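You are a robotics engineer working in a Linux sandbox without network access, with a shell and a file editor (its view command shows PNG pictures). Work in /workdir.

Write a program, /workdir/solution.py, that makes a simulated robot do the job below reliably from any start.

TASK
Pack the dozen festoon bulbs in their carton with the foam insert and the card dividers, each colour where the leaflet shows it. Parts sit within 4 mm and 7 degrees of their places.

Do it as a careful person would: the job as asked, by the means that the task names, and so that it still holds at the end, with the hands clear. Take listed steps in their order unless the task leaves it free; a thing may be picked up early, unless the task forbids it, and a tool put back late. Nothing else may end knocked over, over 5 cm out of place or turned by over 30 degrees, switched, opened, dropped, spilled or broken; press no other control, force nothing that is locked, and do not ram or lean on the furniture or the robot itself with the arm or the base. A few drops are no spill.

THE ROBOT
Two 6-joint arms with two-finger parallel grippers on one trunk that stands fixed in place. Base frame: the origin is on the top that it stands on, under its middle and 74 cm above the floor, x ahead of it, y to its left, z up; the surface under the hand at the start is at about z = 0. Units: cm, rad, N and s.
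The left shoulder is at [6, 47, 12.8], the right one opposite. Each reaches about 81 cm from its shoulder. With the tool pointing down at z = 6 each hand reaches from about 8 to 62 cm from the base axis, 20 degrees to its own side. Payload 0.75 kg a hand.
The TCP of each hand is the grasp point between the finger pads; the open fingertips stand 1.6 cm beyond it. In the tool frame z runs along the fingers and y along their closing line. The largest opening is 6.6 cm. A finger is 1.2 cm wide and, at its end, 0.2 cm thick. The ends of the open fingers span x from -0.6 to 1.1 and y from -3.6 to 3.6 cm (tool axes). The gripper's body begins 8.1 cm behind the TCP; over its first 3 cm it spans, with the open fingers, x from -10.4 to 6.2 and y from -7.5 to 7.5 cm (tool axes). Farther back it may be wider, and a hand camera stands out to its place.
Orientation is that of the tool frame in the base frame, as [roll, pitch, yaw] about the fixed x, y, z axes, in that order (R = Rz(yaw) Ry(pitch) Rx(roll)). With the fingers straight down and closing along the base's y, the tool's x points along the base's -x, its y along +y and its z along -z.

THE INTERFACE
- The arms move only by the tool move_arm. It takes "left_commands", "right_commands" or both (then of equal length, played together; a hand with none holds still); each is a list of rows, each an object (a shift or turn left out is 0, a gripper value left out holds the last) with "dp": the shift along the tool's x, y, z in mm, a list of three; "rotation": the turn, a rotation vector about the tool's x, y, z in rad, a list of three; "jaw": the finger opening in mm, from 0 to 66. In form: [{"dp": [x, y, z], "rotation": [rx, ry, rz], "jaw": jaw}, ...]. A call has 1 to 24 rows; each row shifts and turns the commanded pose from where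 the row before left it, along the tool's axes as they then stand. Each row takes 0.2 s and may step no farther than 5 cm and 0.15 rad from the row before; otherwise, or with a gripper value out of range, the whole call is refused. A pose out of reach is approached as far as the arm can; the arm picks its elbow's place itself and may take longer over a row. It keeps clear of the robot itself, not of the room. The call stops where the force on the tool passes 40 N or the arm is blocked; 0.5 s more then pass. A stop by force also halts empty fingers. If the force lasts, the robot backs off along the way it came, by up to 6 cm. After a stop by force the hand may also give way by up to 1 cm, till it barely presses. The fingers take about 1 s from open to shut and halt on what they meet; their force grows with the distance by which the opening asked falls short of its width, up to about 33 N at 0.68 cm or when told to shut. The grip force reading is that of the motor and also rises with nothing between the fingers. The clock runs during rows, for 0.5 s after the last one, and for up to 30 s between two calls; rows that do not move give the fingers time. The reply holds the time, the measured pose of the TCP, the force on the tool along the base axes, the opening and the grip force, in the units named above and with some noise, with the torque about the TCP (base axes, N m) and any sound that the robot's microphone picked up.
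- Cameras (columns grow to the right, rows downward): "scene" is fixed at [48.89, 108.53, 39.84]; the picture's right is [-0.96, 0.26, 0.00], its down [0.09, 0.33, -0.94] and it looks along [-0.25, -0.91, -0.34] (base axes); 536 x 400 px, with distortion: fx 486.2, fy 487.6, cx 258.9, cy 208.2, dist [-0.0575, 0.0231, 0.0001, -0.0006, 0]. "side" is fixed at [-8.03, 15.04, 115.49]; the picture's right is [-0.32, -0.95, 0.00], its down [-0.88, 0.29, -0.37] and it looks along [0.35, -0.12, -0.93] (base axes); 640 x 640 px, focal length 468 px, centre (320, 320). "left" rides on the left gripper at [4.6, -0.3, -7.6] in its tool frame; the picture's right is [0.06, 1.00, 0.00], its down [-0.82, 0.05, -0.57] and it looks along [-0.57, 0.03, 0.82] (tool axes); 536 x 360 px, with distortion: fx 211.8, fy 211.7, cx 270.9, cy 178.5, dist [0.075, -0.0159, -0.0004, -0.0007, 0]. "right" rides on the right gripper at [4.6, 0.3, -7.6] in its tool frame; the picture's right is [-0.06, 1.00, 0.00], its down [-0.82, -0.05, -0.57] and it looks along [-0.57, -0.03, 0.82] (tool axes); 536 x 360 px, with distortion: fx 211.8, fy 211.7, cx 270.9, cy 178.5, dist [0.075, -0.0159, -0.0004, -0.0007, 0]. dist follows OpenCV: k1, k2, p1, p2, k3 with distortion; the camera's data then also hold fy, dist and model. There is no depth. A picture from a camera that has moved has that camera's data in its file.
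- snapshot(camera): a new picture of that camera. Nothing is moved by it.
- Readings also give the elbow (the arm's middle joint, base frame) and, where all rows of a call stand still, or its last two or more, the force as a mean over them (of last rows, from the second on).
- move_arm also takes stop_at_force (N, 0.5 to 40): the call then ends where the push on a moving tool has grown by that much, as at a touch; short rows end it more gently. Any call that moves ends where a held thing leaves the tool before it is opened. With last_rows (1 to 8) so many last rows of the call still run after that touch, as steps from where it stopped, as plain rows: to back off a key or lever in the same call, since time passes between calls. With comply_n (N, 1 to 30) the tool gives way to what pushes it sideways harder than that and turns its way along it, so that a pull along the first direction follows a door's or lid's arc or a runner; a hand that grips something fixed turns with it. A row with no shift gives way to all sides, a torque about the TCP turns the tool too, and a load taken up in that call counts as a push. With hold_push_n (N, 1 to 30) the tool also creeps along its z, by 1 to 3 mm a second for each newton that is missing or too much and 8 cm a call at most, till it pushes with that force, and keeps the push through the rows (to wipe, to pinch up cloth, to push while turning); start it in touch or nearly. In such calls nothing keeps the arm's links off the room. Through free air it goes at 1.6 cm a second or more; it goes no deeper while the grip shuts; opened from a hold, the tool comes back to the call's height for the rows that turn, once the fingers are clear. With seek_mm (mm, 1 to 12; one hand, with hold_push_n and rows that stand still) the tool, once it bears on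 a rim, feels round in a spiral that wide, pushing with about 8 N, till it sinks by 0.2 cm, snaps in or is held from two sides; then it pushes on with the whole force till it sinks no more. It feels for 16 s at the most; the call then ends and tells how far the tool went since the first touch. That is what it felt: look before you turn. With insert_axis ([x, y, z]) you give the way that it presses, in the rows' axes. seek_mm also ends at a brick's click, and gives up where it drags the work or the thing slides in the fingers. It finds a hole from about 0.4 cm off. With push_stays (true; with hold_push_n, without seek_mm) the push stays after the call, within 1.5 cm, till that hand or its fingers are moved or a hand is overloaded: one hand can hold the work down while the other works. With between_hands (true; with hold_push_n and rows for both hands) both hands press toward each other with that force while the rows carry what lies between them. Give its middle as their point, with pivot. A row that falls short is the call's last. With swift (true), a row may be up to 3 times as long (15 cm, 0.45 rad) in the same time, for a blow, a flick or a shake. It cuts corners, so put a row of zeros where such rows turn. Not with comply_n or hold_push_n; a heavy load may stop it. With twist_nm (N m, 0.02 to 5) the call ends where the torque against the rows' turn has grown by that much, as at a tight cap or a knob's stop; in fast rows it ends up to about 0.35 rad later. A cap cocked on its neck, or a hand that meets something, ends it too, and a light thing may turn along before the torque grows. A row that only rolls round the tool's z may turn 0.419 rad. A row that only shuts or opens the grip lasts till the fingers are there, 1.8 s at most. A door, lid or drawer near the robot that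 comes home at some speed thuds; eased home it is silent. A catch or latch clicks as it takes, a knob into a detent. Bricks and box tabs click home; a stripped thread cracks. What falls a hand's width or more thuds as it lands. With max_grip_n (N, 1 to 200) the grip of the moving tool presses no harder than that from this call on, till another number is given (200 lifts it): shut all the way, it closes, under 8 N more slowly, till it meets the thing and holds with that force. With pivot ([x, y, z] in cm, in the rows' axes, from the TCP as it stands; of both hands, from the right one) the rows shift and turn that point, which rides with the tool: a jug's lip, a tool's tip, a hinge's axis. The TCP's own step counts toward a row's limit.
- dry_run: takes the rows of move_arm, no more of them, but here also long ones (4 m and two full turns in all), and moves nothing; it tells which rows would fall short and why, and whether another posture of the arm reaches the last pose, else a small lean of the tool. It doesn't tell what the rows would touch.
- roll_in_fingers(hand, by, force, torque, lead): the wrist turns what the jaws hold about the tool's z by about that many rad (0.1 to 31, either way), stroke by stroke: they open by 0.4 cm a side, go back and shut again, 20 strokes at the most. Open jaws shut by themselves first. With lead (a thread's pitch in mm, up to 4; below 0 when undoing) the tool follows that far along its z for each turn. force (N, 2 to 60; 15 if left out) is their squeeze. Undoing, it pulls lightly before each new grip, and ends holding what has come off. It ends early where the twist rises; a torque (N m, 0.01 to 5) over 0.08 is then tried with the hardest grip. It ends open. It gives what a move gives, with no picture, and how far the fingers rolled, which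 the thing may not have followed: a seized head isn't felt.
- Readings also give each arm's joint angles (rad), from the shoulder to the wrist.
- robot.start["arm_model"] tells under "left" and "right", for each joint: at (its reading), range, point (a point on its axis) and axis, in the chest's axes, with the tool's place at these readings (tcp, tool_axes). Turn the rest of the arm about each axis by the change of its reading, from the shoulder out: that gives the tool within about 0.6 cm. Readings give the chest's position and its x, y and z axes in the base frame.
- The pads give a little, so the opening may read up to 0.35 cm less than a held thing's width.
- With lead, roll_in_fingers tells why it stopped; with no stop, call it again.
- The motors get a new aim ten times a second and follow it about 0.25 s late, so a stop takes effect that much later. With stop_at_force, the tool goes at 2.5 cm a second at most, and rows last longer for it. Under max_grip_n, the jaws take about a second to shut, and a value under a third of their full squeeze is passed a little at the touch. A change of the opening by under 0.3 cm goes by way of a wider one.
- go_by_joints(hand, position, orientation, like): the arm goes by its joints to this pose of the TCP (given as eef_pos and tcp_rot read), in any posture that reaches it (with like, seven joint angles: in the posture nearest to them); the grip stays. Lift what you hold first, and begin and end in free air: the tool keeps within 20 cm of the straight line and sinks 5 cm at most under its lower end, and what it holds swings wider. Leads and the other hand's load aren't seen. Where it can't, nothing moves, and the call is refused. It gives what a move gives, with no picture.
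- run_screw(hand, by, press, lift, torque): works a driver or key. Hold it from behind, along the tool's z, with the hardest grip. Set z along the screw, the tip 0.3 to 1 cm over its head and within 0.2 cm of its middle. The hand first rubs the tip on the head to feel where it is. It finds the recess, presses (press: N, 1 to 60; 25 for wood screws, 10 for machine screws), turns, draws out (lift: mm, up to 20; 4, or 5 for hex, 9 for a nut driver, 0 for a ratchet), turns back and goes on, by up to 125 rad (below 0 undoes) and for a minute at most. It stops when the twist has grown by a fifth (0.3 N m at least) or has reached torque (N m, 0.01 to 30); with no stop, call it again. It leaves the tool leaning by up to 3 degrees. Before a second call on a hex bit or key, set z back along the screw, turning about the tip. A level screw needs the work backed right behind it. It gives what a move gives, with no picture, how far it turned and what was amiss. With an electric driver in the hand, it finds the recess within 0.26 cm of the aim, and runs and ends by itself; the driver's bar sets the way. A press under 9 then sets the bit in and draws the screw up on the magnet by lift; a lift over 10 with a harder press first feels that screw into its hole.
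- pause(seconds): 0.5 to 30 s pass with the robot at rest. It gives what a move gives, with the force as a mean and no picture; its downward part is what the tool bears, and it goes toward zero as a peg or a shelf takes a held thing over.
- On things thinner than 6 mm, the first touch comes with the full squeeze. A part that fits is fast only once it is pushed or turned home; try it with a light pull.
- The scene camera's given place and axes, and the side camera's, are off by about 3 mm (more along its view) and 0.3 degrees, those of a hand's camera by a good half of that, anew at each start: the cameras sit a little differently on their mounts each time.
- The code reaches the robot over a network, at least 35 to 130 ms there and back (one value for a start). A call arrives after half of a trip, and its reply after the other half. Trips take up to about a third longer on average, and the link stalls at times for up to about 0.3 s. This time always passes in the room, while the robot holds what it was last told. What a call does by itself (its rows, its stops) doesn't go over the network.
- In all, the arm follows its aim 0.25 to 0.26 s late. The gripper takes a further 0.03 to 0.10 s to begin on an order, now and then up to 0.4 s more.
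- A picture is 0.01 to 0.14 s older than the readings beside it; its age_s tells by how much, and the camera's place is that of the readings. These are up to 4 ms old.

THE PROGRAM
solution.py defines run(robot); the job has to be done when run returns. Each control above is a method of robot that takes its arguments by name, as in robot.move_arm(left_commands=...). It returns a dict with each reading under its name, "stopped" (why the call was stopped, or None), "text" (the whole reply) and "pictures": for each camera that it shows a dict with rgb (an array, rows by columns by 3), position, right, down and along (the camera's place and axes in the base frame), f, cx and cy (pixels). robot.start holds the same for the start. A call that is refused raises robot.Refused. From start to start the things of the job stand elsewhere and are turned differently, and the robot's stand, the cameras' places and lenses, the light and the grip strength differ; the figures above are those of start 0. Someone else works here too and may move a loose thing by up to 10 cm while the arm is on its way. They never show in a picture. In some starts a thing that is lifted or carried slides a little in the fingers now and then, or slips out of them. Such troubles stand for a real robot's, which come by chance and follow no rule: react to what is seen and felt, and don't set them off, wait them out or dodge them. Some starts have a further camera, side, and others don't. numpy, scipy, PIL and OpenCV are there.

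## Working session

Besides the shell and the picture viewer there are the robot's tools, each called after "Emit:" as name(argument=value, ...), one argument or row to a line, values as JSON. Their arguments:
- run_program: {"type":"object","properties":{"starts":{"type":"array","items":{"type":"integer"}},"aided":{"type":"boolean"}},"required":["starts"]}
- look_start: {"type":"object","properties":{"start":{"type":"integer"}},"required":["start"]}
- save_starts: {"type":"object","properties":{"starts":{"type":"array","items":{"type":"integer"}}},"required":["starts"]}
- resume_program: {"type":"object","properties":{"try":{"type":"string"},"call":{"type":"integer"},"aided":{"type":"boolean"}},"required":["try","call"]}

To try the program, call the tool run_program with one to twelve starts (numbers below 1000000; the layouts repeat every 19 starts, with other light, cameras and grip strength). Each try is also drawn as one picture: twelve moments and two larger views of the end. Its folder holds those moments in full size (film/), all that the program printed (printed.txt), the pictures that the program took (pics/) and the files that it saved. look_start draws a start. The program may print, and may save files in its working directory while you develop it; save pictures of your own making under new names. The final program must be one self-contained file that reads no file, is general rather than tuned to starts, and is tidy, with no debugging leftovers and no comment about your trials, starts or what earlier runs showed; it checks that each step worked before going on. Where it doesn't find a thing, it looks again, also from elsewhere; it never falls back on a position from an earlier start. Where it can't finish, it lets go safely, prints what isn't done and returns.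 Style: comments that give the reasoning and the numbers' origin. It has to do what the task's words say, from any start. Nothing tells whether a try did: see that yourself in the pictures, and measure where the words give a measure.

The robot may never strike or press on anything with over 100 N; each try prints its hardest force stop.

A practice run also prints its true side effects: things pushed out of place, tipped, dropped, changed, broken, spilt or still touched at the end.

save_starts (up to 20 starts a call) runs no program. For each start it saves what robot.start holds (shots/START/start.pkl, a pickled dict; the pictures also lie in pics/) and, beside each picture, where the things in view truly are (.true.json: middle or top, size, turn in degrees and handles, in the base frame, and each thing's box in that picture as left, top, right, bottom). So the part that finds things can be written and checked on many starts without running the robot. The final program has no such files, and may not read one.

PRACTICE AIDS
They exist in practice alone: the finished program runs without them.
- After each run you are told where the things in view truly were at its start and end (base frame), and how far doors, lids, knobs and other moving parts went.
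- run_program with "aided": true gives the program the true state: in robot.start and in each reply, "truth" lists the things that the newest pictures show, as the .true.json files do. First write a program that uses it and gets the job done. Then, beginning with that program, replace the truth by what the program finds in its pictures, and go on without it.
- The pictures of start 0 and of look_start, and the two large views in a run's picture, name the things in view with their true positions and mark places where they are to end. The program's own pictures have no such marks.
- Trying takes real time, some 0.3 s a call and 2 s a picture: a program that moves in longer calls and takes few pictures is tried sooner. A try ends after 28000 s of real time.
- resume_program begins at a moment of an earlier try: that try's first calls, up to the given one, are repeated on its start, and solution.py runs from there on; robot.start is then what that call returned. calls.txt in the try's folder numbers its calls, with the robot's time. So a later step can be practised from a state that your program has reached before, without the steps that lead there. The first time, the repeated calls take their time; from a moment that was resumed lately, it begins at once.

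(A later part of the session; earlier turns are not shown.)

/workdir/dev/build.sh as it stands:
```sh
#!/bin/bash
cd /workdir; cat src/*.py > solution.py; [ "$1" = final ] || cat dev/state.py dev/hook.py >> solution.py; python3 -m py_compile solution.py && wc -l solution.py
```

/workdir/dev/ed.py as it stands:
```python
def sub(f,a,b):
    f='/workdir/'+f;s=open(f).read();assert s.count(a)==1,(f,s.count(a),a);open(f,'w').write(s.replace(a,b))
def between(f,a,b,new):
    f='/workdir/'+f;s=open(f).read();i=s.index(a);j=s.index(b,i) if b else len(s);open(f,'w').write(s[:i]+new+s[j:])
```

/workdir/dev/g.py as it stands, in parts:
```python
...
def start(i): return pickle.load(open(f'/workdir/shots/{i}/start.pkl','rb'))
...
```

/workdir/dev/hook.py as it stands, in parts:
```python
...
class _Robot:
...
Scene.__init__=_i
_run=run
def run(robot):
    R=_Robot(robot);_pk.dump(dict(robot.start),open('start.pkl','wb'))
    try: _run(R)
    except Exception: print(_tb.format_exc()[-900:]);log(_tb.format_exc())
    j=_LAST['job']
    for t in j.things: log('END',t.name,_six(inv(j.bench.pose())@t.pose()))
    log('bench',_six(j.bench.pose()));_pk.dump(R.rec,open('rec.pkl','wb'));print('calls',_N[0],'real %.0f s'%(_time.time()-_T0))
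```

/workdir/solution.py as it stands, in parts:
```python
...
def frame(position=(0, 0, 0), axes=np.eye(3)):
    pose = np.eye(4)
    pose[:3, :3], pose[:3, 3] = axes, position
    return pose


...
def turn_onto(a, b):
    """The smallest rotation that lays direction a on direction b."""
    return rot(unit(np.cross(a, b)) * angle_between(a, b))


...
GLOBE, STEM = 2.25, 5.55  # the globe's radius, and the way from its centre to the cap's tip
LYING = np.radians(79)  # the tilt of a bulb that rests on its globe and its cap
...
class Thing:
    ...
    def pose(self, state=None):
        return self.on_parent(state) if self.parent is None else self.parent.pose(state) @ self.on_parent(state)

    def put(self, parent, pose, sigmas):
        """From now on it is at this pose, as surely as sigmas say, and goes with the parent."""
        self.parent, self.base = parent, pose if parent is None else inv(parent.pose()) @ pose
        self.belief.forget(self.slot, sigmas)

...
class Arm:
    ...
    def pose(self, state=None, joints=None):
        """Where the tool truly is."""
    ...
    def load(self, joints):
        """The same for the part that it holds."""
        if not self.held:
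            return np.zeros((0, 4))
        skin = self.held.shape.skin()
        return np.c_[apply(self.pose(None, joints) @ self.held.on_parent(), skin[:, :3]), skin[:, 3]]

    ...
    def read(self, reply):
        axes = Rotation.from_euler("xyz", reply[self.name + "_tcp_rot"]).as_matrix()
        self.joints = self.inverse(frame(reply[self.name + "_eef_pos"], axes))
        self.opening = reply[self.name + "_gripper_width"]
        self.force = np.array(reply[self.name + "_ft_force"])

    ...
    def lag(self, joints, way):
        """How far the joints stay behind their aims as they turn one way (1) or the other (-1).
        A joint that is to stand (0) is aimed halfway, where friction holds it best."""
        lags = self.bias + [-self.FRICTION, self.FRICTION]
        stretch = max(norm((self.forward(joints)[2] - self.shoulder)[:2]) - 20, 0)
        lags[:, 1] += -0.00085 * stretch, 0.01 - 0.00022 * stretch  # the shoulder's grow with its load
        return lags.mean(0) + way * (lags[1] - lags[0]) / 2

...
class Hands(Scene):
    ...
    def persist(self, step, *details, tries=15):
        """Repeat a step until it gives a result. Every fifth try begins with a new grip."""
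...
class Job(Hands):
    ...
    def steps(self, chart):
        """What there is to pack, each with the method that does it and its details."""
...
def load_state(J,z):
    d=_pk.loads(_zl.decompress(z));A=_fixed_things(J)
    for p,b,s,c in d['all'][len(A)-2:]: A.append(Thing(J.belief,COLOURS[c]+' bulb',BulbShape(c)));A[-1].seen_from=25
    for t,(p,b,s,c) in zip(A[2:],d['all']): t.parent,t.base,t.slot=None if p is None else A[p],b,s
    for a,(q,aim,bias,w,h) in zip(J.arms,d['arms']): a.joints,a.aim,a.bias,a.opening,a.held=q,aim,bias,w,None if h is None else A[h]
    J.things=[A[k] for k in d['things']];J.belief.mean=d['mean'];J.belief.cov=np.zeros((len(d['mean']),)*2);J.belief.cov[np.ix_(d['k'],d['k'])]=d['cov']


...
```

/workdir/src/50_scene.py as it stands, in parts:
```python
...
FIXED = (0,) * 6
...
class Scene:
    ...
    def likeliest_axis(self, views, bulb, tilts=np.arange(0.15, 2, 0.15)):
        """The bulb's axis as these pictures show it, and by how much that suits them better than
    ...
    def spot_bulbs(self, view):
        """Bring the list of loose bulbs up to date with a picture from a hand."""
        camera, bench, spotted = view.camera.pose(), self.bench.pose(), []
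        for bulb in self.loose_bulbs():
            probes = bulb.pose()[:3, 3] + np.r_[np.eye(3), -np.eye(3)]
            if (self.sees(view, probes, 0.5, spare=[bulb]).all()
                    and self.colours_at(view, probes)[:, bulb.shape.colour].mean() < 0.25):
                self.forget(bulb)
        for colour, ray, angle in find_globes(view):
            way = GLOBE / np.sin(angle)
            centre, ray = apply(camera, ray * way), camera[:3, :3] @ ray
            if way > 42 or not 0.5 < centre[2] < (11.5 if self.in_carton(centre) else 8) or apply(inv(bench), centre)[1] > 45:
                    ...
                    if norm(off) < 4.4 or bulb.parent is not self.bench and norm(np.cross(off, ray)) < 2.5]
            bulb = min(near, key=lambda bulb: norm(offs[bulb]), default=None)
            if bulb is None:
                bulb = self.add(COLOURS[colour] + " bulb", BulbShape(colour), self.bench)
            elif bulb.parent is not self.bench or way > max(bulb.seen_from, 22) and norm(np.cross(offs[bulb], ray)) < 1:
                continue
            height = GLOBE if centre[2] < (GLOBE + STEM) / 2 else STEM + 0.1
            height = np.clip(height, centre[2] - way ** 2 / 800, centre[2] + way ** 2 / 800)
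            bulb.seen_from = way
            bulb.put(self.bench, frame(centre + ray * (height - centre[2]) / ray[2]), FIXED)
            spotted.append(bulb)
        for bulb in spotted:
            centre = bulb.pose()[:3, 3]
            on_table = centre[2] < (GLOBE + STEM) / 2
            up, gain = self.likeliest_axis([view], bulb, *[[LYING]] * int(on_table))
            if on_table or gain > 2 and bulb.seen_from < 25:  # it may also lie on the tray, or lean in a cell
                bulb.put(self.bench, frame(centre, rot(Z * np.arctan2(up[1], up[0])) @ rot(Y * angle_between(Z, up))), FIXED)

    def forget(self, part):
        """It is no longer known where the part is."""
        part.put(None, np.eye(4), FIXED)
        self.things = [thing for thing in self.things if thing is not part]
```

```bash
cd /workdir; cat > dev/resume.sh <<'E'
#!/bin/bash
# resume.sh RUN CALL 'python list of step indices (0 foam, 1-5 cards, 6.. bulbs)'
cd /workdir; dev/build.sh >/dev/null
cat >> solution.py <<F
def _run(robot):
    _d='/workdir/runs/$1/';now=robot.start;robot.start=_pk.load(open(_d+'start.pkl','rb'));job=Job(robot);load_state(job,open(_d+'st$2.z','rb').read())
    for a in job.arms: a.read(now);a.aim=a.joints+a.lag(a.joints,np.zeros(6))
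    chart=[0,1,2,3,2,3,0,1,1,0,3,2];S=list(job.steps(chart));todo=$3
    for k,i in enumerate(todo):
        what,*step=S[i]
        if i>5: step[1]=[chart[j-6] for j in todo[k:]]
        print(what,job.persist(*step,tries=7))
    job.persist(job.park)
F
E
chmod +x dev/resume.sh; dev/resume.sh 020_start55 921 '[15,16]'; grep -n "^COLOURS" solution.py
```

```text
74:COLOURS = ("red", "yellow", "green", "blue")
```

Emit:
resume_program(
  try="020_start55",
  call=921,
  aided=true,
)

```text
start 55: the program ran to its end; ended at 1947 s after 184 calls; force stops 0; side effects: none; picture: runs/022_start55/film.png
truly, at the start (base frame, cm): foam insert middle [34.2, 48.7, 1.3], turned -27.0 degrees; long divider middle [36.0, 19.6, 3.5], turned 0.0 degrees; long divider middle [36.0, 16.0, 3.5], turned 0.0 degrees; short divider middle [36.0, 30.4, 3.0], turned 0.0 degrees; short divider middle [36.0, 26.8, 3.0], turned 0.0 degrees; short divider middle [36.0, 23.2, 3.0], turned 0.0 degrees; red festoon bulb middle [17.4, -21.9, 3.9], turned -28.0 degrees; yellow festoon bulb middle [13.9, -38.6, 4.3], turned 15.0 degrees; green festoon bulb middle [34.1, -50.6, 3.9], turned -175.0 degrees; blue festoon bulb middle [52.7, -42.6, 3.9], turned 11.0 degrees; green festoon bulb middle [52.2, -34.6, 3.9], turned -96.0 degrees; blue festoon bulb middle [13.5, -31.4, 3.9], turned 18.0 degrees; red festoon bulb middle [19.1, -47.4, 3.9], turned -29.0 degrees; yellow festoon bulb middle [47.0, -19.4, 3.9], turned -31.0 degrees; yellow festoon bulb middle [18.1, -5.8, 3.9], turned -151.0 degrees; red festoon bulb middle [16.0, -14.2, 3.9], turned -75.0 degrees
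truly, at the end (base frame, cm): foam insert middle [35.8, -2.0, 1.7], turned 90.0 degrees; long divider middle [32.8, -2.0, 4.6], turned -90.0 degrees; long divider middle [38.9, -2.0, 4.6], turned -90.0 degrees; short divider middle [35.8, 4.1, 5.1], turned 0.0 degrees; short divider middle [35.8, -2.0, 5.1], turned 0.0 degrees; short divider middle [35.9, -8.1, 5.1], turned 0.0 degrees; red festoon bulb middle [35.8, -5.1, 4.3], turned -79.0 degrees; yellow festoon bulb middle [29.8, 7.1, 4.3], turned 41.0 degrees; green festoon bulb middle [34.1, -50.6, 3.9], turned -175.0 degrees; blue festoon bulb middle [41.8, -11.1, 4.3], turned -38.0 degrees; green festoon bulb middle [41.9, -5.0, 4.3], turned -65.0 degrees; blue festoon bulb middle [35.7, 1.0, 4.3], turned 146.0 degrees; red festoon bulb middle [29.7, 0.9, 4.3], turned 169.0 degrees; yellow festoon bulb middle [35.6, -11.2, 4.3], turned -124.0 degrees; yellow festoon bulb middle [42.0, 1.1, 4.3], turned -179.0 degrees; red festoon bulb middle [41.8, 7.0, 4.3], turned -100.0 degrees
a red bulb True
Trying again: there is no room to grip the blue bulb.
a blue bulb True
calls 184 real 2217 s
```

```bash
cd /workdir; grep "> take \|SLID\|TROUBLE in take \|!! [^N]\|BLOCKED\|SEAT\|> set_down\|jaw\|thud" runs/022_start55/log.txt | cut -c1-110 | grep -v "jaw \[(6\.[56]" | head -40
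```

```text
12 > take right red bulb 5.5 3.0 t=1786
17 jaw [(5.45, 0.1)]
28 jaw [(4.35, 13.8)]
31 > set_down right t=1816
37 SLID red bulb 0.80 0.00 -0.01 -0.02 / 0.3 -4.2 -0.8 proud 1.37
40 jaw [(5.45, 0.0)]
43 > take right red bulb 5.5 3.0 t=1859
49 jaw [(5.45, 0.0)]
55 jaw [(4.32, 14.7)]
73 jaw [(4.7, 0.1)]
78 SEAT red bulb 0.12 0.08 0.05 / -0.0 0.0 -0.0
78 > take right blue bulb 6.6 3.0 t=1961
96 jaw [(4.7, 12.7)]
99 > set_down right t=1999
104 SLID blue bulb 0.83 0.52 -0.06 0.09 / -5.4 5.6 4.9 proud 0.01
107 > set_down right t=2023
114 jaw [(5.51, 0.0)]
117 > take right blue bulb 5.5 3.0 t=2051
119 TROUBLE in take there is no room to grip the blue bulb
121 > take right blue bulb 5.5 3.0 t=2079
125 jaw [(5.51, 0.1)]
131 jaw [(4.32, 12.0)]
134 > set_down right t=2106
145 jaw [(5.54, 0.0)]
148 > take right blue bulb 5.5 3.0 t=2138
154 jaw [(5.51, 0.0)]
159 jaw [(4.32, 11.9)]
176 jaw [(4.7, 0.0)]
181 SEAT blue bulb 0.14 0.01 0.06 / -0.0 0.0 0.0
```

```bash
cd /workdir; cat > /tmp/e.py <<'E'
exec(open('/workdir/dev/ed.py').read())
f='src/50_scene.py'
sub(f,'self.bench.pose(), []\n        for bulb in self.loose_bulbs','self.bench.pose(), {}\n        for bulb in self.loose_bulbs')
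between(f,'            bulb.seen_from = way\n','    def forget(','''            bulb.seen_from = way
            spotted.setdefault(bulb, bulb.pose()[:3, :3])
            bulb.put(self.bench, frame(centre + ray * (height - centre[2]) / ray[2]), FIXED)
        for bulb, axes in spotted.items():
            centre = bulb.pose()[:3, 3]
            on_table = centre[2] < (GLOBE + STEM) / 2
            up, gain = self.likeliest_axis([view], bulb, *[[LYING]] * int(on_table))
            tilted = on_table or gain > 2 and bulb.seen_from < 25  # it may also lie on the tray, or lean in a cell
            # It keeps its turn about its own axis, so that a grip that is planned on it stays valid.
            bulb.put(self.bench, frame(centre, turn_onto(axes[:, 2], up if tilted else Z) @ axes), FIXED)

''')
sub('dev/hook.py',"    R=_Robot(robot);_pk.dump(dict(robot.start),open('start.pkl','wb'))","    R=_Robot(robot)\n    if NOSIDE: R.start=dict(R.start,pictures={k:v for k,v in R.start['pictures'].items() if k!='side'})\n    _pk.dump(dict(R.start),open('start.pkl','wb'))")
sub('dev/hook.py',"_run=run\n","_run=run\nNOSIDE=1\n")
E
python3 /tmp/e.py; cd dev; (OMP_NUM_THREADS=1 timeout 550 python3 sim.py 15 5 18 > /tmp/s1.txt 2>&1 &  OMP_NUM_THREADS=1 timeout 550 python3 sim.py 17 14 16 > /tmp/s2.txt 2>&1; wait); cut -c1-150 /tmp/s1.txt /tmp/s2.txt; cd ..; dev/build.sh; cp solution.py dev/sol_023.py
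```

```text
15 stand right [ 15. -11.   6.]
15 stand right [ 15. -11.   6.]
15 done 494 2741 25 93 s
5 stand right [15. -3.  6.]
5 done 449 2549 27 58 s
18 done 430 2470 26 45 s
17 stand right [12. -9.  6.]
17 done 442 2551 15 56 s
14 stand right [15. -8.  6.]
14 done 439 2459 19 51 s
16 stand right [12. -9.  6.]
16 done 455 2710 36 69 s
2056 solution.py
```

Emit:
run_program(
  starts=[77,79,80,82,83,85,86,87,91,93,94,84],
  aided=true,
)

```text
start 77: the program ran to its end; ended at 1092 s after 681 calls; force stops 0; side effects: none; picture: runs/023_start77/film.png
truly, at the start (base frame, cm): foam insert middle [36.8, 49.0, 1.3], turned -170.0 degrees; long divider middle [36.0, 24.6, 3.5], turned 0.0 degrees; long divider middle [36.0, 21.0, 3.5], turned 0.0 degrees; short divider middle [36.0, 35.4, 3.0], turned 0.0 degrees; short divider middle [36.0, 31.8, 3.0], turned 0.0 degrees; short divider middle [36.0, 28.2, 3.0], turned 0.0 degrees; red festoon bulb middle [16.4, -9.4, 3.9], turned 27.0 degrees; yellow festoon bulb middle [34.1, -34.2, 4.3], turned 137.0 degrees; green festoon bulb middle [15.3, -29.9, 3.9], turned -162.0 degrees; blue festoon bulb middle [61.1, -30.3, 3.9], turned 9.0 degrees; green festoon bulb middle [46.5, -45.5, 3.9], turned 161.0 degrees; blue festoon bulb middle [53.4, -29.2, 3.9], turned 164.0 degrees; red festoon bulb middle [29.6, -14.7, 3.9], turned 103.0 degrees; yellow festoon bulb middle [34.1, -27.0, 4.3], turned 59.0 degrees; yellow festoon bulb middle [6.8, -6.7, 3.9], turned -5.0 degrees; red festoon bulb middle [17.9, -37.1, 3.9], turned -12.0 degrees
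truly, at the end (base frame, cm): foam insert middle [35.8, 2.8, 1.7], turned 90.0 degrees; long divider middle [32.8, 2.9, 4.6], turned -90.0 degrees; long divider middle [38.9, 3.1, 4.6], turned -90.0 degrees; short divider middle [35.9, 9.1, 5.1], turned 1.0 degrees; short divider middle [35.9, 3.0, 5.1], turned 1.0 degrees; short divider middle [35.9, -3.1, 5.1], turned 1.0 degrees; red festoon bulb middle [41.8, 12.0, 4.3], turned -150.0 degrees; yellow festoon bulb middle [35.8, -6.2, 4.3], turned 68.0 degrees; green festoon bulb middle [29.8, -6.4, 4.3], turned -146.0 degrees; blue festoon bulb middle [35.8, 5.9, 4.3], turned 32.0 degrees; green festoon bulb middle [35.7, 11.9, 4.3], turned -156.0 degrees; blue festoon bulb middle [29.7, -0.2, 4.3], turned -79.0 degrees; red festoon bulb middle [35.7, -0.3, 4.3], turned 97.0 degrees; yellow festoon bulb middle [29.6, 12.1, 4.3], turned 70.0 degrees; yellow festoon bulb middle [41.9, 5.9, 4.3], turned -49.0 degrees; red festoon bulb middle [29.7, 5.8, 4.3], turned -65.0 degrees
The carton is packed.
calls 681 real 2036 s

start 79: the program ran to its end; ended at 1148 s after 751 calls; force stops 0; side effects: none; picture: runs/023_start79/film.png
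truly, at the start (base frame, cm): foam insert middle [37.0, 46.6, 1.3], turned -174.0 degrees; long divider middle [36.0, 19.6, 3.5], turned 0.0 degrees; long divider middle [36.0, 16.0, 3.5], turned 0.0 degrees; short divider middle [36.0, 30.4, 3.0], turned 0.0 degrees; short divider middle [36.0, 26.8, 3.0], turned 0.0 degrees; short divider middle [36.0, 23.2, 3.0], turned 0.0 degrees; red festoon bulb middle [29.0, -45.9, 3.9], turned -60.0 degrees; yellow festoon bulb middle [58.9, -34.6, 3.9], turned -159.0 degrees; green festoon bulb middle [18.6, -39.0, 3.9], turned -175.0 degrees; blue festoon bulb middle [61.0, -46.7, 3.9], turned 162.0 degrees; green festoon bulb middle [18.3, 2.3, 3.9], turned 58.0 degrees; blue festoon bulb middle [47.7, -32.0, 4.3], turned -35.0 degrees; red festoon bulb middle [44.2, -50.7, 3.9], turned 73.0 degrees; yellow festoon bulb middle [10.6, -21.3, 3.9], turned -110.0 degrees; yellow festoon bulb middle [34.1, -24.8, 4.3], turned 106.0 degrees; red festoon bulb middle [27.3, -24.8, 4.3], turned 153.0 degrees
truly, at the end (base frame, cm): foam insert middle [36.2, -2.0, 1.7], turned 90.0 degrees; long divider middle [33.1, -2.0, 4.6], turned -90.0 degrees; long divider middle [39.2, -2.0, 4.6], turned -90.0 degrees; short divider middle [36.2, 4.1, 5.1], turned 0.0 degrees; short divider middle [36.2, -2.0, 5.1], turned 0.0 degrees; short divider middle [36.1, -8.1, 5.1], turned 0.0 degrees; red festoon bulb middle [30.2, 1.1, 4.3], turned 74.0 degrees; yellow festoon bulb middle [36.1, -11.1, 4.3], turned 146.0 degrees; green festoon bulb middle [30.0, -11.2, 4.3], turned -136.0 degrees; blue festoon bulb middle [36.1, 1.1, 4.3], turned -152.0 degrees; green festoon bulb middle [42.2, -5.2, 4.3], turned 29.0 degrees; blue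 festoon bulb middle [30.1, -5.2, 4.3], turned 78.0 degrees; red festoon bulb middle [36.3, -5.1, 4.3], turned 123.0 degrees; yellow festoon bulb middle [30.0, 7.3, 4.3], turned 168.0 degrees; yellow festoon bulb middle [42.3, 1.0, 4.3], turned 113.0 degrees; red festoon bulb middle [42.3, 7.2, 4.3], turned 148.0 degrees
The carton is packed.
calls 751 real 2084 s

start 80: the program ran to its end; ended at 1217 s after 739 calls; force stops 0; side effects: none; picture: runs/023_start80/film.png
truly, at the start (base frame, cm): foam insert middle [36.0, 47.7, 1.3], turned -146.0 degrees; long divider middle [36.0, 19.6, 3.5], turned 0.0 degrees; long divider middle [36.0, 16.0, 3.5], turned 0.0 degrees; short divider middle [36.0, 30.4, 3.0], turned 0.0 degrees; short divider middle [36.0, 26.8, 3.0], turned 0.0 degrees; short divider middle [36.0, 23.2, 3.0], turned 0.0 degrees; red festoon bulb middle [45.1, -48.2, 3.9], turned -105.0 degrees; yellow festoon bulb middle [26.8, -47.3, 3.9], turned -96.0 degrees; green festoon bulb middle [40.9, -39.2, 4.3], turned -176.0 degrees; blue festoon bulb middle [57.4, -30.4, 3.9], turned 26.0 degrees; green festoon bulb middle [40.9, -32.0, 4.3], turned -82.0 degrees; blue festoon bulb middle [12.4, -29.0, 3.9], turned 180.0 degrees; red festoon bulb middle [27.3, -32.0, 4.3], turned 12.0 degrees; yellow festoon bulb middle [66.6, -42.0, 3.9], turned -36.0 degrees; yellow festoon bulb middle [19.1, -15.0, 3.9], turned -96.0 degrees; red festoon bulb middle [19.3, -28.4, 3.9], turned -166.0 degrees
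truly, at the end (base frame, cm): foam insert middle [35.9, -2.2, 1.7], turned 90.0 degrees; long divider middle [32.9, -2.1, 4.6], turned -90.0 degrees; long divider middle [39.0, -2.1, 4.6], turned -90.0 degrees; short divider middle [35.9, 4.0, 5.1], turned 0.0 degrees; short divider middle [35.9, -2.1, 5.1], turned 0.0 degrees; short divider middle [35.9, -8.2, 5.1], turned 1.0 degrees; red festoon bulb middle [41.9, 7.0, 4.3], turned -57.0 degrees; yellow festoon bulb middle [29.8, 6.9, 4.3], turned -50.0 degrees; green festoon bulb middle [35.9, 6.9, 4.3], turned -145.0 degrees; blue festoon bulb middle [42.0, -11.2, 4.3], turned -34.0 degrees; green festoon bulb middle [29.9, -11.5, 4.3], turned -147.0 degrees; blue festoon bulb middle [35.9, 0.9, 4.3], turned 59.0 degrees; red festoon bulb middle [35.9, -5.3, 4.3], turned 23.0 degrees; yellow festoon bulb middle [35.9, -11.3, 4.3], turned -116.0 degrees; yellow festoon bulb middle [42.1, 0.9, 4.3], turned -120.0 degrees; red festoon bulb middle [29.8, 0.9, 4.3], turned -116.0 degrees
Trying again: the blue bulb is not where it was.
Trying again: the blue bulb is not where it was.
The carton is packed.
calls 739 real 2242 s

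start 82: the program ran to its end; ended at 1288 s after 796 calls; force stops 0; side effects: none; picture: runs/023_start82/film.png
truly, at the start (base frame, cm): foam insert middle [32.2, 53.4, 1.3], turned 105.0 degrees; long divider middle [36.0, 24.6, 3.5], turned 0.0 degrees; long divider middle [36.0, 21.0, 3.5], turned 0.0 degrees; short divider middle [36.0, 35.4, 3.0], turned 0.0 degrees; short divider middle [36.0, 31.8, 3.0], turned 0.0 degrees; short divider middle [36.0, 28.2, 3.0], turned 0.0 degrees; red festoon bulb middle [29.1, -44.4, 3.9], turned 110.0 degrees; yellow festoon bulb middle [8.0, -10.2, 3.9], turned 77.0 degrees; green festoon bulb middle [7.4, -24.4, 3.9], turned 2.0 degrees; blue festoon bulb middle [47.7, -34.2, 4.3], turned -129.0 degrees; green festoon bulb middle [16.7, -10.2, 3.9], turned 87.0 degrees; blue festoon bulb middle [60.8, -18.5, 3.9], turned 171.0 degrees; red festoon bulb middle [18.0, -2.8, 3.9], turned -48.0 degrees; yellow festoon bulb middle [18.8, -34.1, 3.9], turned 97.0 degrees; yellow festoon bulb middle [49.4, -41.9, 3.9], turned -4.0 degrees; red festoon bulb middle [37.9, -46.9, 3.9], turned 168.0 degrees
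truly, at the end (base frame, cm): foam insert middle [36.0, 2.8, 1.7], turned -90.0 degrees; long divider middle [33.0, 2.8, 4.6], turned -90.0 degrees; long divider middle [39.1, 2.8, 4.6], turned -90.0 degrees; short divider middle [36.0, 8.9, 5.1], turned 0.0 degrees; short divider middle [36.0, 2.8, 5.1], turned 0.0 degrees; short divider middle [36.1, -3.3, 5.1], turned 0.0 degrees; red festoon bulb middle [29.9, 5.8, 4.3], turned -123.0 degrees; yellow festoon bulb middle [36.1, -6.2, 4.3], turned -56.0 degrees; green festoon bulb middle [30.0, -6.3, 4.3], turned -11.0 degrees; blue festoon bulb middle [36.1, 6.0, 4.3], turned -129.0 degrees; green festoon bulb middle [36.0, 11.9, 4.3], turned 42.0 degrees; blue festoon bulb middle [30.1, -0.2, 4.3], turned -80.0 degrees; red festoon bulb middle [42.0, 12.0, 4.3], turned -94.0 degrees; yellow festoon bulb middle [29.8, 11.9, 4.3], turned -55.0 degrees; yellow festoon bulb middle [42.2, 6.0, 4.3], turned 34.0 degrees; red festoon bulb middle [36.0, -0.3, 4.3], turned -146.0 degrees
Trying again: the long divider did not enter its slot.
Trying again: the yellow bulb did not enter its hole.
Trying again: the blue bulb is not where it was.
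Trying again: the green bulb did not enter its hole.
The carton is packed.
calls 796 real 2306 s

start 83: the program ran to its end; ended at 1155 s after 748 calls; force stops 0; side effects: none; picture: runs/023_start83/film.png
truly, at the start (base frame, cm): foam insert middle [36.6, 49.2, 1.3], turned 129.0 degrees; long divider middle [36.0, 19.6, 3.5], turned 0.0 degrees; long divider middle [36.0, 16.0, 3.5], turned 0.0 degrees; short divider middle [36.0, 30.4, 3.0], turned 0.0 degrees; short divider middle [36.0, 26.8, 3.0], turned 0.0 degrees; short divider middle [36.0, 23.2, 3.0], turned 0.0 degrees; red festoon bulb middle [10.3, -22.4, 3.9], turned 141.0 degrees; yellow festoon bulb middle [64.2, -27.0, 3.9], turned 33.0 degrees; green festoon bulb middle [40.9, -39.2, 4.3], turned -176.0 degrees; blue festoon bulb middle [52.9, -40.7, 3.9], turned -61.0 degrees; green festoon bulb middle [36.7, -19.8, 3.9], turned 70.0 degrees; blue festoon bulb middle [47.7, -32.0, 4.3], turned -35.0 degrees; red festoon bulb middle [27.3, -32.0, 4.3], turned 12.0 degrees; yellow festoon bulb middle [19.7, -46.0, 3.9], turned 71.0 degrees; yellow festoon bulb middle [21.5, 1.3, 3.9], turned 100.0 degrees; red festoon bulb middle [40.3, -49.0, 3.9], turned 26.0 degrees
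truly, at the end (base frame, cm): foam insert middle [35.9, -2.2, 1.7], turned -90.0 degrees; long divider middle [32.9, -2.1, 4.6], turned -90.0 degrees; long divider middle [39.0, -2.1, 4.6], turned -90.0 degrees; short divider middle [35.9, 4.0, 5.1], turned 0.0 degrees; short divider middle [35.9, -2.1, 5.1], turned 0.0 degrees; short divider middle [36.0, -8.2, 5.1], turned 0.0 degrees; red festoon bulb middle [29.7, 0.8, 4.3], turned -102.0 degrees; yellow festoon bulb middle [41.9, 0.9, 4.3], turned 57.0 degrees; green festoon bulb middle [41.9, -5.3, 4.3], turned -145.0 degrees; blue festoon bulb middle [42.1, -11.3, 4.3], turned -114.0 degrees; green festoon bulb middle [35.9, 7.0, 4.3], turned 78.0 degrees; blue festoon bulb middle [35.9, 0.8, 4.3], turned -11.0 degrees; red festoon bulb middle [35.9, -5.2, 4.3], turned 23.0 degrees; yellow festoon bulb middle [29.7, 6.9, 4.3], turned -15.0 degrees; yellow festoon bulb middle [35.8, -11.3, 4.3], turned -2.0 degrees; red festoon bulb middle [41.9, 7.0, 4.3], turned 77.0 degrees
The carton is packed.
calls 748 real 2159 s

start 85: the program ran to its end; ended at 1254 s after 798 calls; force stops 0; side effects: none; picture: runs/023_start85/film.png
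truly, at the start (base frame, cm): foam insert middle [34.7, 50.1, 1.3], turned -139.0 degrees; long divider middle [36.0, 19.6, 3.5], turned 0.0 degrees; long divider middle [36.0, 16.0, 3.5], turned 0.0 degrees; short divider middle [36.0, 30.4, 3.0], turned 0.0 degrees; short divider middle [36.0, 26.8, 3.0], turned 0.0 degrees; short divider middle [36.0, 23.2, 3.0], turned 0.0 degrees; red festoon bulb middle [27.3, -39.2, 4.3], turned 90.0 degrees; yellow festoon bulb middle [34.1, -39.2, 4.3], turned 137.0 degrees; green festoon bulb middle [20.0, -44.9, 3.9], turned 120.0 degrees; blue festoon bulb middle [18.8, -34.5, 3.9], turned 139.0 degrees; green festoon bulb middle [40.9, -32.0, 4.3], turned -82.0 degrees; blue festoon bulb middle [59.9, -27.9, 3.9], turned 36.0 degrees; red festoon bulb middle [9.8, -10.6, 3.9], turned -27.0 degrees; yellow festoon bulb middle [33.4, -48.5, 3.9], turned 174.0 degrees; yellow festoon bulb middle [15.0, -2.6, 3.9], turned 19.0 degrees; red festoon bulb middle [49.3, -19.7, 3.9], turned -67.0 degrees
truly, at the end (base frame, cm): foam insert middle [35.8, -2.2, 1.7], turned 90.0 degrees; long divider middle [32.8, -2.2, 4.6], turned -90.0 degrees; long divider middle [38.9, -2.2, 4.6], turned -90.0 degrees; short divider middle [35.8, 3.9, 5.1], turned 0.0 degrees; short divider middle [35.9, -2.2, 5.1], turned -1.0 degrees; short divider middle [35.9, -8.3, 5.1], turned -1.0 degrees; red festoon bulb middle [29.7, 0.9, 4.3], turned -153.0 degrees; yellow festoon bulb middle [35.7, -11.4, 4.3], turned 79.0 degrees; green festoon bulb middle [35.9, 7.0, 4.3], turned 10.0 degrees; blue festoon bulb middle [29.8, -5.3, 4.3], turned 78.0 degrees; green festoon bulb middle [41.8, -5.3, 4.3], turned -57.0 degrees; blue festoon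 bulb middle [35.7, 0.8, 4.3], turned 15.0 degrees; red festoon bulb middle [41.9, 6.8, 4.3], turned -64.0 degrees; yellow festoon bulb middle [29.7, 6.9, 4.3], turned -50.0 degrees; yellow festoon bulb middle [41.8, 0.7, 4.3], turned -11.0 degrees; red festoon bulb middle [35.8, -5.3, 4.3], turned -57.0 degrees
Trying again: the yellow bulb is not where it was.
The carton is packed.
calls 798 real 2238 s

start 86: the program ran to its end; ended at 1327 s after 789 calls; force stops 0; side effects: none; picture: runs/023_start86/film.png
truly, at the start (base frame, cm): foam insert middle [32.7, 49.6, 1.3], turned 147.0 degrees; long divider middle [36.0, 19.6, 3.5], turned 0.0 degrees; long divider middle [36.0, 16.0, 3.5], turned 0.0 degrees; short divider middle [36.0, 30.4, 3.0], turned 0.0 degrees; short divider middle [36.0, 26.8, 3.0], turned 0.0 degrees; short divider middle [36.0, 23.2, 3.0], turned 0.0 degrees; red festoon bulb middle [21.6, -14.4, 3.9], turned 123.0 degrees; yellow festoon bulb middle [62.2, -32.7, 3.9], turned 167.0 degrees; green festoon bulb middle [42.3, -51.9, 3.9], turned -6.0 degrees; blue festoon bulb middle [26.8, -48.6, 3.9], turned -72.0 degrees; green festoon bulb middle [8.7, -26.1, 3.9], turned -92.0 degrees; blue festoon bulb middle [50.7, -50.1, 3.9], turned -158.0 degrees; red festoon bulb middle [10.0, -14.9, 3.9], turned 100.0 degrees; yellow festoon bulb middle [34.1, -32.0, 4.3], turned 59.0 degrees; yellow festoon bulb middle [20.0, -47.3, 3.9], turned 177.0 degrees; red festoon bulb middle [35.4, -49.0, 3.9], turned -170.0 degrees
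truly, at the end (base frame, cm): foam insert middle [35.8, -2.2, 1.7], turned -90.0 degrees; long divider middle [32.7, -2.1, 4.6], turned -90.0 degrees; long divider middle [38.8, -2.2, 4.6], turned -90.0 degrees; short divider middle [35.8, 3.9, 5.1], turned 0.0 degrees; short divider middle [35.8, -2.2, 5.1], turned 0.0 degrees; short divider middle [35.8, -8.3, 5.1], turned 0.0 degrees; red festoon bulb middle [41.9, 6.8, 4.3], turned 101.0 degrees; yellow festoon bulb middle [29.7, 6.8, 4.3], turned 33.0 degrees; green festoon bulb middle [41.8, -5.2, 4.3], turned 47.0 degrees; blue festoon bulb middle [29.7, -5.4, 4.3], turned 99.0 degrees; green festoon bulb middle [35.8, 7.0, 4.3], turned -56.0 degrees; blue festoon bulb middle [35.8, 1.0, 4.3], turned -108.0 degrees; red festoon bulb middle [35.7, -5.3, 4.3], turned 60.0 degrees; yellow festoon bulb middle [41.8, 0.7, 4.3], turned 78.0 degrees; yellow festoon bulb middle [35.7, -11.5, 4.3], turned -28.0 degrees; red festoon bulb middle [29.7, 0.8, 4.3], turned -34.0 degrees
Trying again: the yellow bulb is not where it was.
Trying again: there is no room to grip the yellow bulb.
The carton is packed.
calls 789 real 2418 s

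start 87: the program ran to its end; ended at 1279 s after 768 calls; force stops 0; side effects: none; picture: runs/023_start87/film.png
truly, at the start (base frame, cm): foam insert middle [32.3, 51.5, 1.3], turned 18.0 degrees; long divider middle [31.0, 24.6, 3.5], turned 0.0 degrees; long divider middle [31.0, 21.0, 3.5], turned 0.0 degrees; short divider middle [31.0, 35.4, 3.0], turned 0.0 degrees; short divider middle [31.0, 31.8, 3.0], turned 0.0 degrees; short divider middle [31.0, 28.2, 3.0], turned 0.0 degrees; red festoon bulb middle [22.3, -34.2, 4.3], turned 90.0 degrees; yellow festoon bulb middle [29.1, -34.2, 4.3], turned 137.0 degrees; green festoon bulb middle [15.7, -27.8, 3.9], turned 34.0 degrees; blue festoon bulb middle [35.8, -48.3, 3.9], turned 137.0 degrees; green festoon bulb middle [5.4, -23.0, 3.9], turned -176.0 degrees; blue festoon bulb middle [60.2, -35.8, 3.9], turned 178.0 degrees; red festoon bulb middle [27.1, -45.7, 3.9], turned -35.0 degrees; yellow festoon bulb middle [14.3, -14.0, 3.9], turned -8.0 degrees; yellow festoon bulb middle [60.7, -20.0, 3.9], turned -95.0 degrees; red festoon bulb middle [15.1, 5.3, 3.9], turned 13.0 degrees
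truly, at the end (base frame, cm): foam insert middle [30.9, 2.9, 1.7], turned -90.0 degrees; long divider middle [27.8, 2.8, 4.6], turned -90.0 degrees; long divider middle [33.9, 2.8, 4.6], turned -90.0 degrees; short divider middle [30.9, 9.0, 5.1], turned 0.0 degrees; short divider middle [30.9, 2.9, 5.1], turned 0.0 degrees; short divider middle [30.9, -3.3, 5.1], turned 0.0 degrees; red festoon bulb middle [24.8, 6.0, 4.3], turned 97.0 degrees; yellow festoon bulb middle [24.8, 12.0, 4.3], turned 79.0 degrees; green festoon bulb middle [30.8, 12.1, 4.3], turned -127.0 degrees; blue festoon bulb middle [36.9, -6.2, 4.3], turned 94.0 degrees; green festoon bulb middle [36.8, -0.2, 4.3], turned -30.0 degrees; blue festoon bulb middle [30.8, 5.9, 4.3], turned -146.0 degrees; red festoon bulb middle [30.8, -0.3, 4.3], turned -12.0 degrees; yellow festoon bulb middle [30.8, -6.2, 4.3], turned -79.0 degrees; yellow festoon bulb middle [37.1, 5.9, 4.3], turned -79.0 degrees; red festoon bulb middle [37.1, 12.1, 4.3], turned -22.0 degrees
Trying again: the green bulb is not where it was.
The carton is packed.
calls 768 real 2274 s

start 91: the program ran to its end; ended at 1470 s after 875 calls; force stops 0; side effects: none; picture: runs/023_start91/film.png
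truly, at the start (base frame, cm): foam insert middle [31.8, 40.2, 1.3], turned 10.0 degrees; long divider middle [36.0, 14.6, 3.5], turned 0.0 degrees; long divider middle [36.0, 11.0, 3.5], turned 0.0 degrees; short divider middle [36.0, 25.4, 3.0], turned 0.0 degrees; short divider middle [36.0, 21.8, 3.0], turned 0.0 degrees; short divider middle [36.0, 18.2, 3.0], turned 0.0 degrees; red festoon bulb middle [12.8, -38.5, 4.3], turned -87.0 degrees; yellow festoon bulb middle [16.0, -50.6, 4.2], turned 115.0 degrees; green festoon bulb middle [43.8, -52.7, 3.9], turned 19.0 degrees; blue festoon bulb middle [47.7, -44.2, 4.3], turned -129.0 degrees; green festoon bulb middle [24.9, -52.5, 3.9], turned 180.0 degrees; blue festoon bulb middle [51.3, -54.3, 3.9], turned -37.0 degrees; red festoon bulb middle [16.1, -18.8, 3.9], turned 169.0 degrees; yellow festoon bulb middle [65.9, -37.4, 3.9], turned -175.0 degrees; yellow festoon bulb middle [49.9, -21.5, 3.9], turned -118.0 degrees; red festoon bulb middle [16.9, -8.4, 3.9], turned -56.0 degrees
truly, at the end (base frame, cm): foam insert middle [36.0, -7.1, 1.7], turned -90.0 degrees; long divider middle [33.0, -7.2, 4.6], turned -90.0 degrees; long divider middle [39.1, -7.2, 4.6], turned -90.0 degrees; short divider middle [36.1, -1.1, 5.1], turned 0.0 degrees; short divider middle [36.1, -7.2, 5.1], turned 0.0 degrees; short divider middle [36.0, -13.3, 5.1], turned 0.0 degrees; red festoon bulb middle [30.0, -4.1, 4.3], turned -17.0 degrees; yellow festoon bulb middle [30.1, 2.0, 4.3], turned -171.0 degrees; green festoon bulb middle [42.0, -10.2, 4.3], turned 75.0 degrees; blue festoon bulb middle [35.9, -4.1, 4.3], turned -88.0 degrees; green festoon bulb middle [29.7, -16.3, 4.3], turned 124.0 degrees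; blue festoon bulb middle [42.0, -16.4, 4.3], turned -74.0 degrees; red festoon bulb middle [36.1, -10.2, 4.3], turned 145.0 degrees; yellow festoon bulb middle [42.1, -4.2, 4.3], turned -142.0 degrees; yellow festoon bulb middle [35.9, -16.3, 4.3], turned 91.0 degrees; red festoon bulb middle [42.2, 1.9, 4.3], turned -83.0 degrees
The carton is packed.
calls 875 real 2530 s

start 93: the program ran to its end; ended at 1406 s after 828 calls; force stops 0; side effects: none; picture: runs/023_start93/film.png
truly, at the start (base frame, cm): foam insert middle [34.2, 48.7, 1.3], turned -27.0 degrees; long divider middle [36.0, 19.6, 3.5], turned 0.0 degrees; long divider middle [36.0, 16.0, 3.5], turned 0.0 degrees; short divider middle [36.0, 30.4, 3.0], turned 0.0 degrees; short divider middle [36.0, 26.8, 3.0], turned 0.0 degrees; short divider middle [36.0, 23.2, 3.0], turned 0.0 degrees; red festoon bulb middle [17.4, -21.9, 3.9], turned -28.0 degrees; yellow festoon bulb middle [13.9, -38.6, 4.3], turned 15.0 degrees; green festoon bulb middle [34.1, -50.6, 3.9], turned -175.0 degrees; blue festoon bulb middle [52.7, -42.6, 3.9], turned 11.0 degrees; green festoon bulb middle [52.2, -34.6, 3.9], turned -96.0 degrees; blue festoon bulb middle [13.5, -31.4, 3.9], turned 18.0 degrees; red festoon bulb middle [19.1, -47.4, 3.9], turned -29.0 degrees; yellow festoon bulb middle [47.0, -19.4, 3.9], turned -31.0 degrees; yellow festoon bulb middle [18.1, -5.8, 3.9], turned -151.0 degrees; red festoon bulb middle [16.0, -14.2, 3.9], turned -75.0 degrees
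truly, at the end (base frame, cm): foam insert middle [35.8, -2.2, 1.7], turned 90.0 degrees; long divider middle [32.8, -2.2, 4.6], turned -90.0 degrees; long divider middle [38.8, -2.2, 4.6], turned -90.0 degrees; short divider middle [35.8, 3.9, 5.1], turned 0.0 degrees; short divider middle [35.8, -2.2, 5.1], turned 0.0 degrees; short divider middle [35.8, -8.3, 5.1], turned 0.0 degrees; red festoon bulb middle [35.8, -5.1, 4.3], turned -79.0 degrees; yellow festoon bulb middle [29.7, 7.0, 4.3], turned -8.0 degrees; green festoon bulb middle [29.8, -11.4, 4.3], turned -33.0 degrees; blue festoon bulb middle [41.8, -11.3, 4.3], turned -38.0 degrees; green festoon bulb middle [41.9, -5.3, 4.3], turned -65.0 degrees; blue festoon bulb middle [29.6, -5.3, 4.3], turned 155.0 degrees; red festoon bulb middle [29.6, 0.7, 4.3], turned -80.0 degrees; yellow festoon bulb middle [35.8, -11.3, 4.3], turned -123.0 degrees; yellow festoon bulb middle [41.9, 0.8, 4.3], turned -180.0 degrees; red festoon bulb middle [41.8, 6.9, 4.3], turned -101.0 degrees
The carton is packed.
calls 828 real 2522 s

start 94: the program ran to its end; ended at 1433 s after 828 calls; force stops 0; side effects: none; picture: runs/023_start94/film.png
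truly, at the start (base frame, cm): foam insert middle [32.8, 49.3, 1.3], turned 44.0 degrees; long divider middle [36.0, 19.6, 3.5], turned 0.0 degrees; long divider middle [36.0, 16.0, 3.5], turned 0.0 degrees; short divider middle [36.0, 30.4, 3.0], turned 0.0 degrees; short divider middle [36.0, 26.8, 3.0], turned 0.0 degrees; short divider middle [36.0, 23.2, 3.0], turned 0.0 degrees; red festoon bulb middle [53.1, -38.2, 3.9], turned 161.0 degrees; yellow festoon bulb middle [16.6, -28.4, 3.9], turned -65.0 degrees; green festoon bulb middle [42.4, -49.2, 3.9], turned -108.0 degrees; blue festoon bulb middle [60.2, -26.9, 3.9], turned -179.0 degrees; green festoon bulb middle [40.9, -32.0, 4.3], turned -82.0 degrees; blue festoon bulb middle [8.2, -30.7, 3.9], turned -63.0 degrees; red festoon bulb middle [27.3, -32.0, 4.3], turned 12.0 degrees; yellow festoon bulb middle [30.4, -19.6, 3.9], turned -25.0 degrees; yellow festoon bulb middle [30.5, -50.4, 3.9], turned -54.0 degrees; red festoon bulb middle [22.6, -2.8, 3.9], turned -98.0 degrees
truly, at the end (base frame, cm): foam insert middle [36.0, -2.2, 1.7], turned -90.0 degrees; long divider middle [33.1, -2.2, 4.6], turned -90.0 degrees; long divider middle [39.1, -2.1, 4.6], turned -90.0 degrees; short divider middle [36.1, 4.0, 5.1], turned 1.0 degrees; short divider middle [36.1, -2.1, 5.1], turned 0.0 degrees; short divider middle [36.1, -8.3, 5.1], turned 0.0 degrees; red festoon bulb middle [42.1, 7.1, 4.3], turned -168.0 degrees; yellow festoon bulb middle [29.8, 6.8, 4.3], turned -50.0 degrees; green festoon bulb middle [29.9, -11.3, 4.3], turned 123.0 degrees; blue festoon bulb middle [36.0, 0.9, 4.3], turned -153.0 degrees; green festoon bulb middle [35.9, 6.9, 4.3], turned -58.0 degrees; blue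 festoon bulb middle [29.9, -5.1, 4.3], turned 110.0 degrees; red festoon bulb middle [35.9, -5.2, 4.3], turned 22.0 degrees; yellow festoon bulb middle [42.0, 1.0, 4.3], turned -29.0 degrees; yellow festoon bulb middle [36.0, -11.3, 4.3], turned -92.0 degrees; red festoon bulb middle [30.0, 0.8, 4.3], turned -169.0 degrees
Trying again: the red bulb is not where it was.
The carton is packed.
calls 828 real 2411 s

start 84: the program ran to its end; ended at 1247 s after 797 calls; force stops 0; side effects: none; picture: runs/023_start84/film.png
truly, at the start (base frame, cm): foam insert middle [35.9, 42.3, 1.3], turned 46.0 degrees; long divider middle [36.0, 14.6, 3.5], turned 0.0 degrees; long divider middle [36.0, 11.0, 3.5], turned 0.0 degrees; short divider middle [36.0, 25.4, 3.0], turned 0.0 degrees; short divider middle [36.0, 21.8, 3.0], turned 0.0 degrees; short divider middle [36.0, 18.2, 3.0], turned 0.0 degrees; red festoon bulb middle [57.2, -31.8, 3.9], turned -86.0 degrees; yellow festoon bulb middle [45.5, -52.0, 3.9], turned -172.0 degrees; green festoon bulb middle [56.1, -40.0, 3.9], turned -146.0 degrees; blue festoon bulb middle [38.8, -51.8, 3.9], turned -89.0 degrees; green festoon bulb middle [21.6, -52.4, 3.9], turned 82.0 degrees; blue festoon bulb middle [33.2, -24.4, 3.9], turned 129.0 degrees; red festoon bulb middle [15.9, -18.0, 3.9], turned 17.0 degrees; yellow festoon bulb middle [34.1, -37.0, 4.3], turned 59.0 degrees; yellow festoon bulb middle [18.2, 5.1, 3.9], turned 61.0 degrees; red festoon bulb middle [25.1, -23.5, 3.9], turned -100.0 degrees
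truly, at the end (base frame, cm): foam insert middle [35.8, -7.2, 1.7], turned -90.0 degrees; long divider middle [32.8, -7.1, 4.6], turned -90.0 degrees; long divider middle [38.9, -7.1, 4.6], turned -90.0 degrees; short divider middle [35.8, -1.0, 5.1], turned 0.0 degrees; short divider middle [35.8, -7.2, 5.1], turned 0.0 degrees; short divider middle [35.9, -13.3, 5.1], turned 0.0 degrees; red festoon bulb middle [29.7, -4.3, 4.3], turned 4.0 degrees; yellow festoon bulb middle [35.8, -16.4, 4.3], turned 149.0 degrees; green festoon bulb middle [42.0, -10.3, 4.3], turned -109.0 degrees; blue festoon bulb middle [35.8, -4.2, 4.3], turned -35.0 degrees; green festoon bulb middle [29.8, -16.4, 4.3], turned -58.0 degrees; blue festoon bulb middle [29.7, -10.4, 4.3], turned -148.0 degrees; red festoon bulb middle [41.9, 1.9, 4.3], turned -11.0 degrees; yellow festoon bulb middle [29.7, 1.9, 4.3], turned 174.0 degrees; yellow festoon bulb middle [42.0, -4.1, 4.3], turned 30.0 degrees; red festoon bulb middle [35.8, -10.3, 4.3], turned -104.0 degrees
The carton is packed.
calls 797 real 2321 s
```

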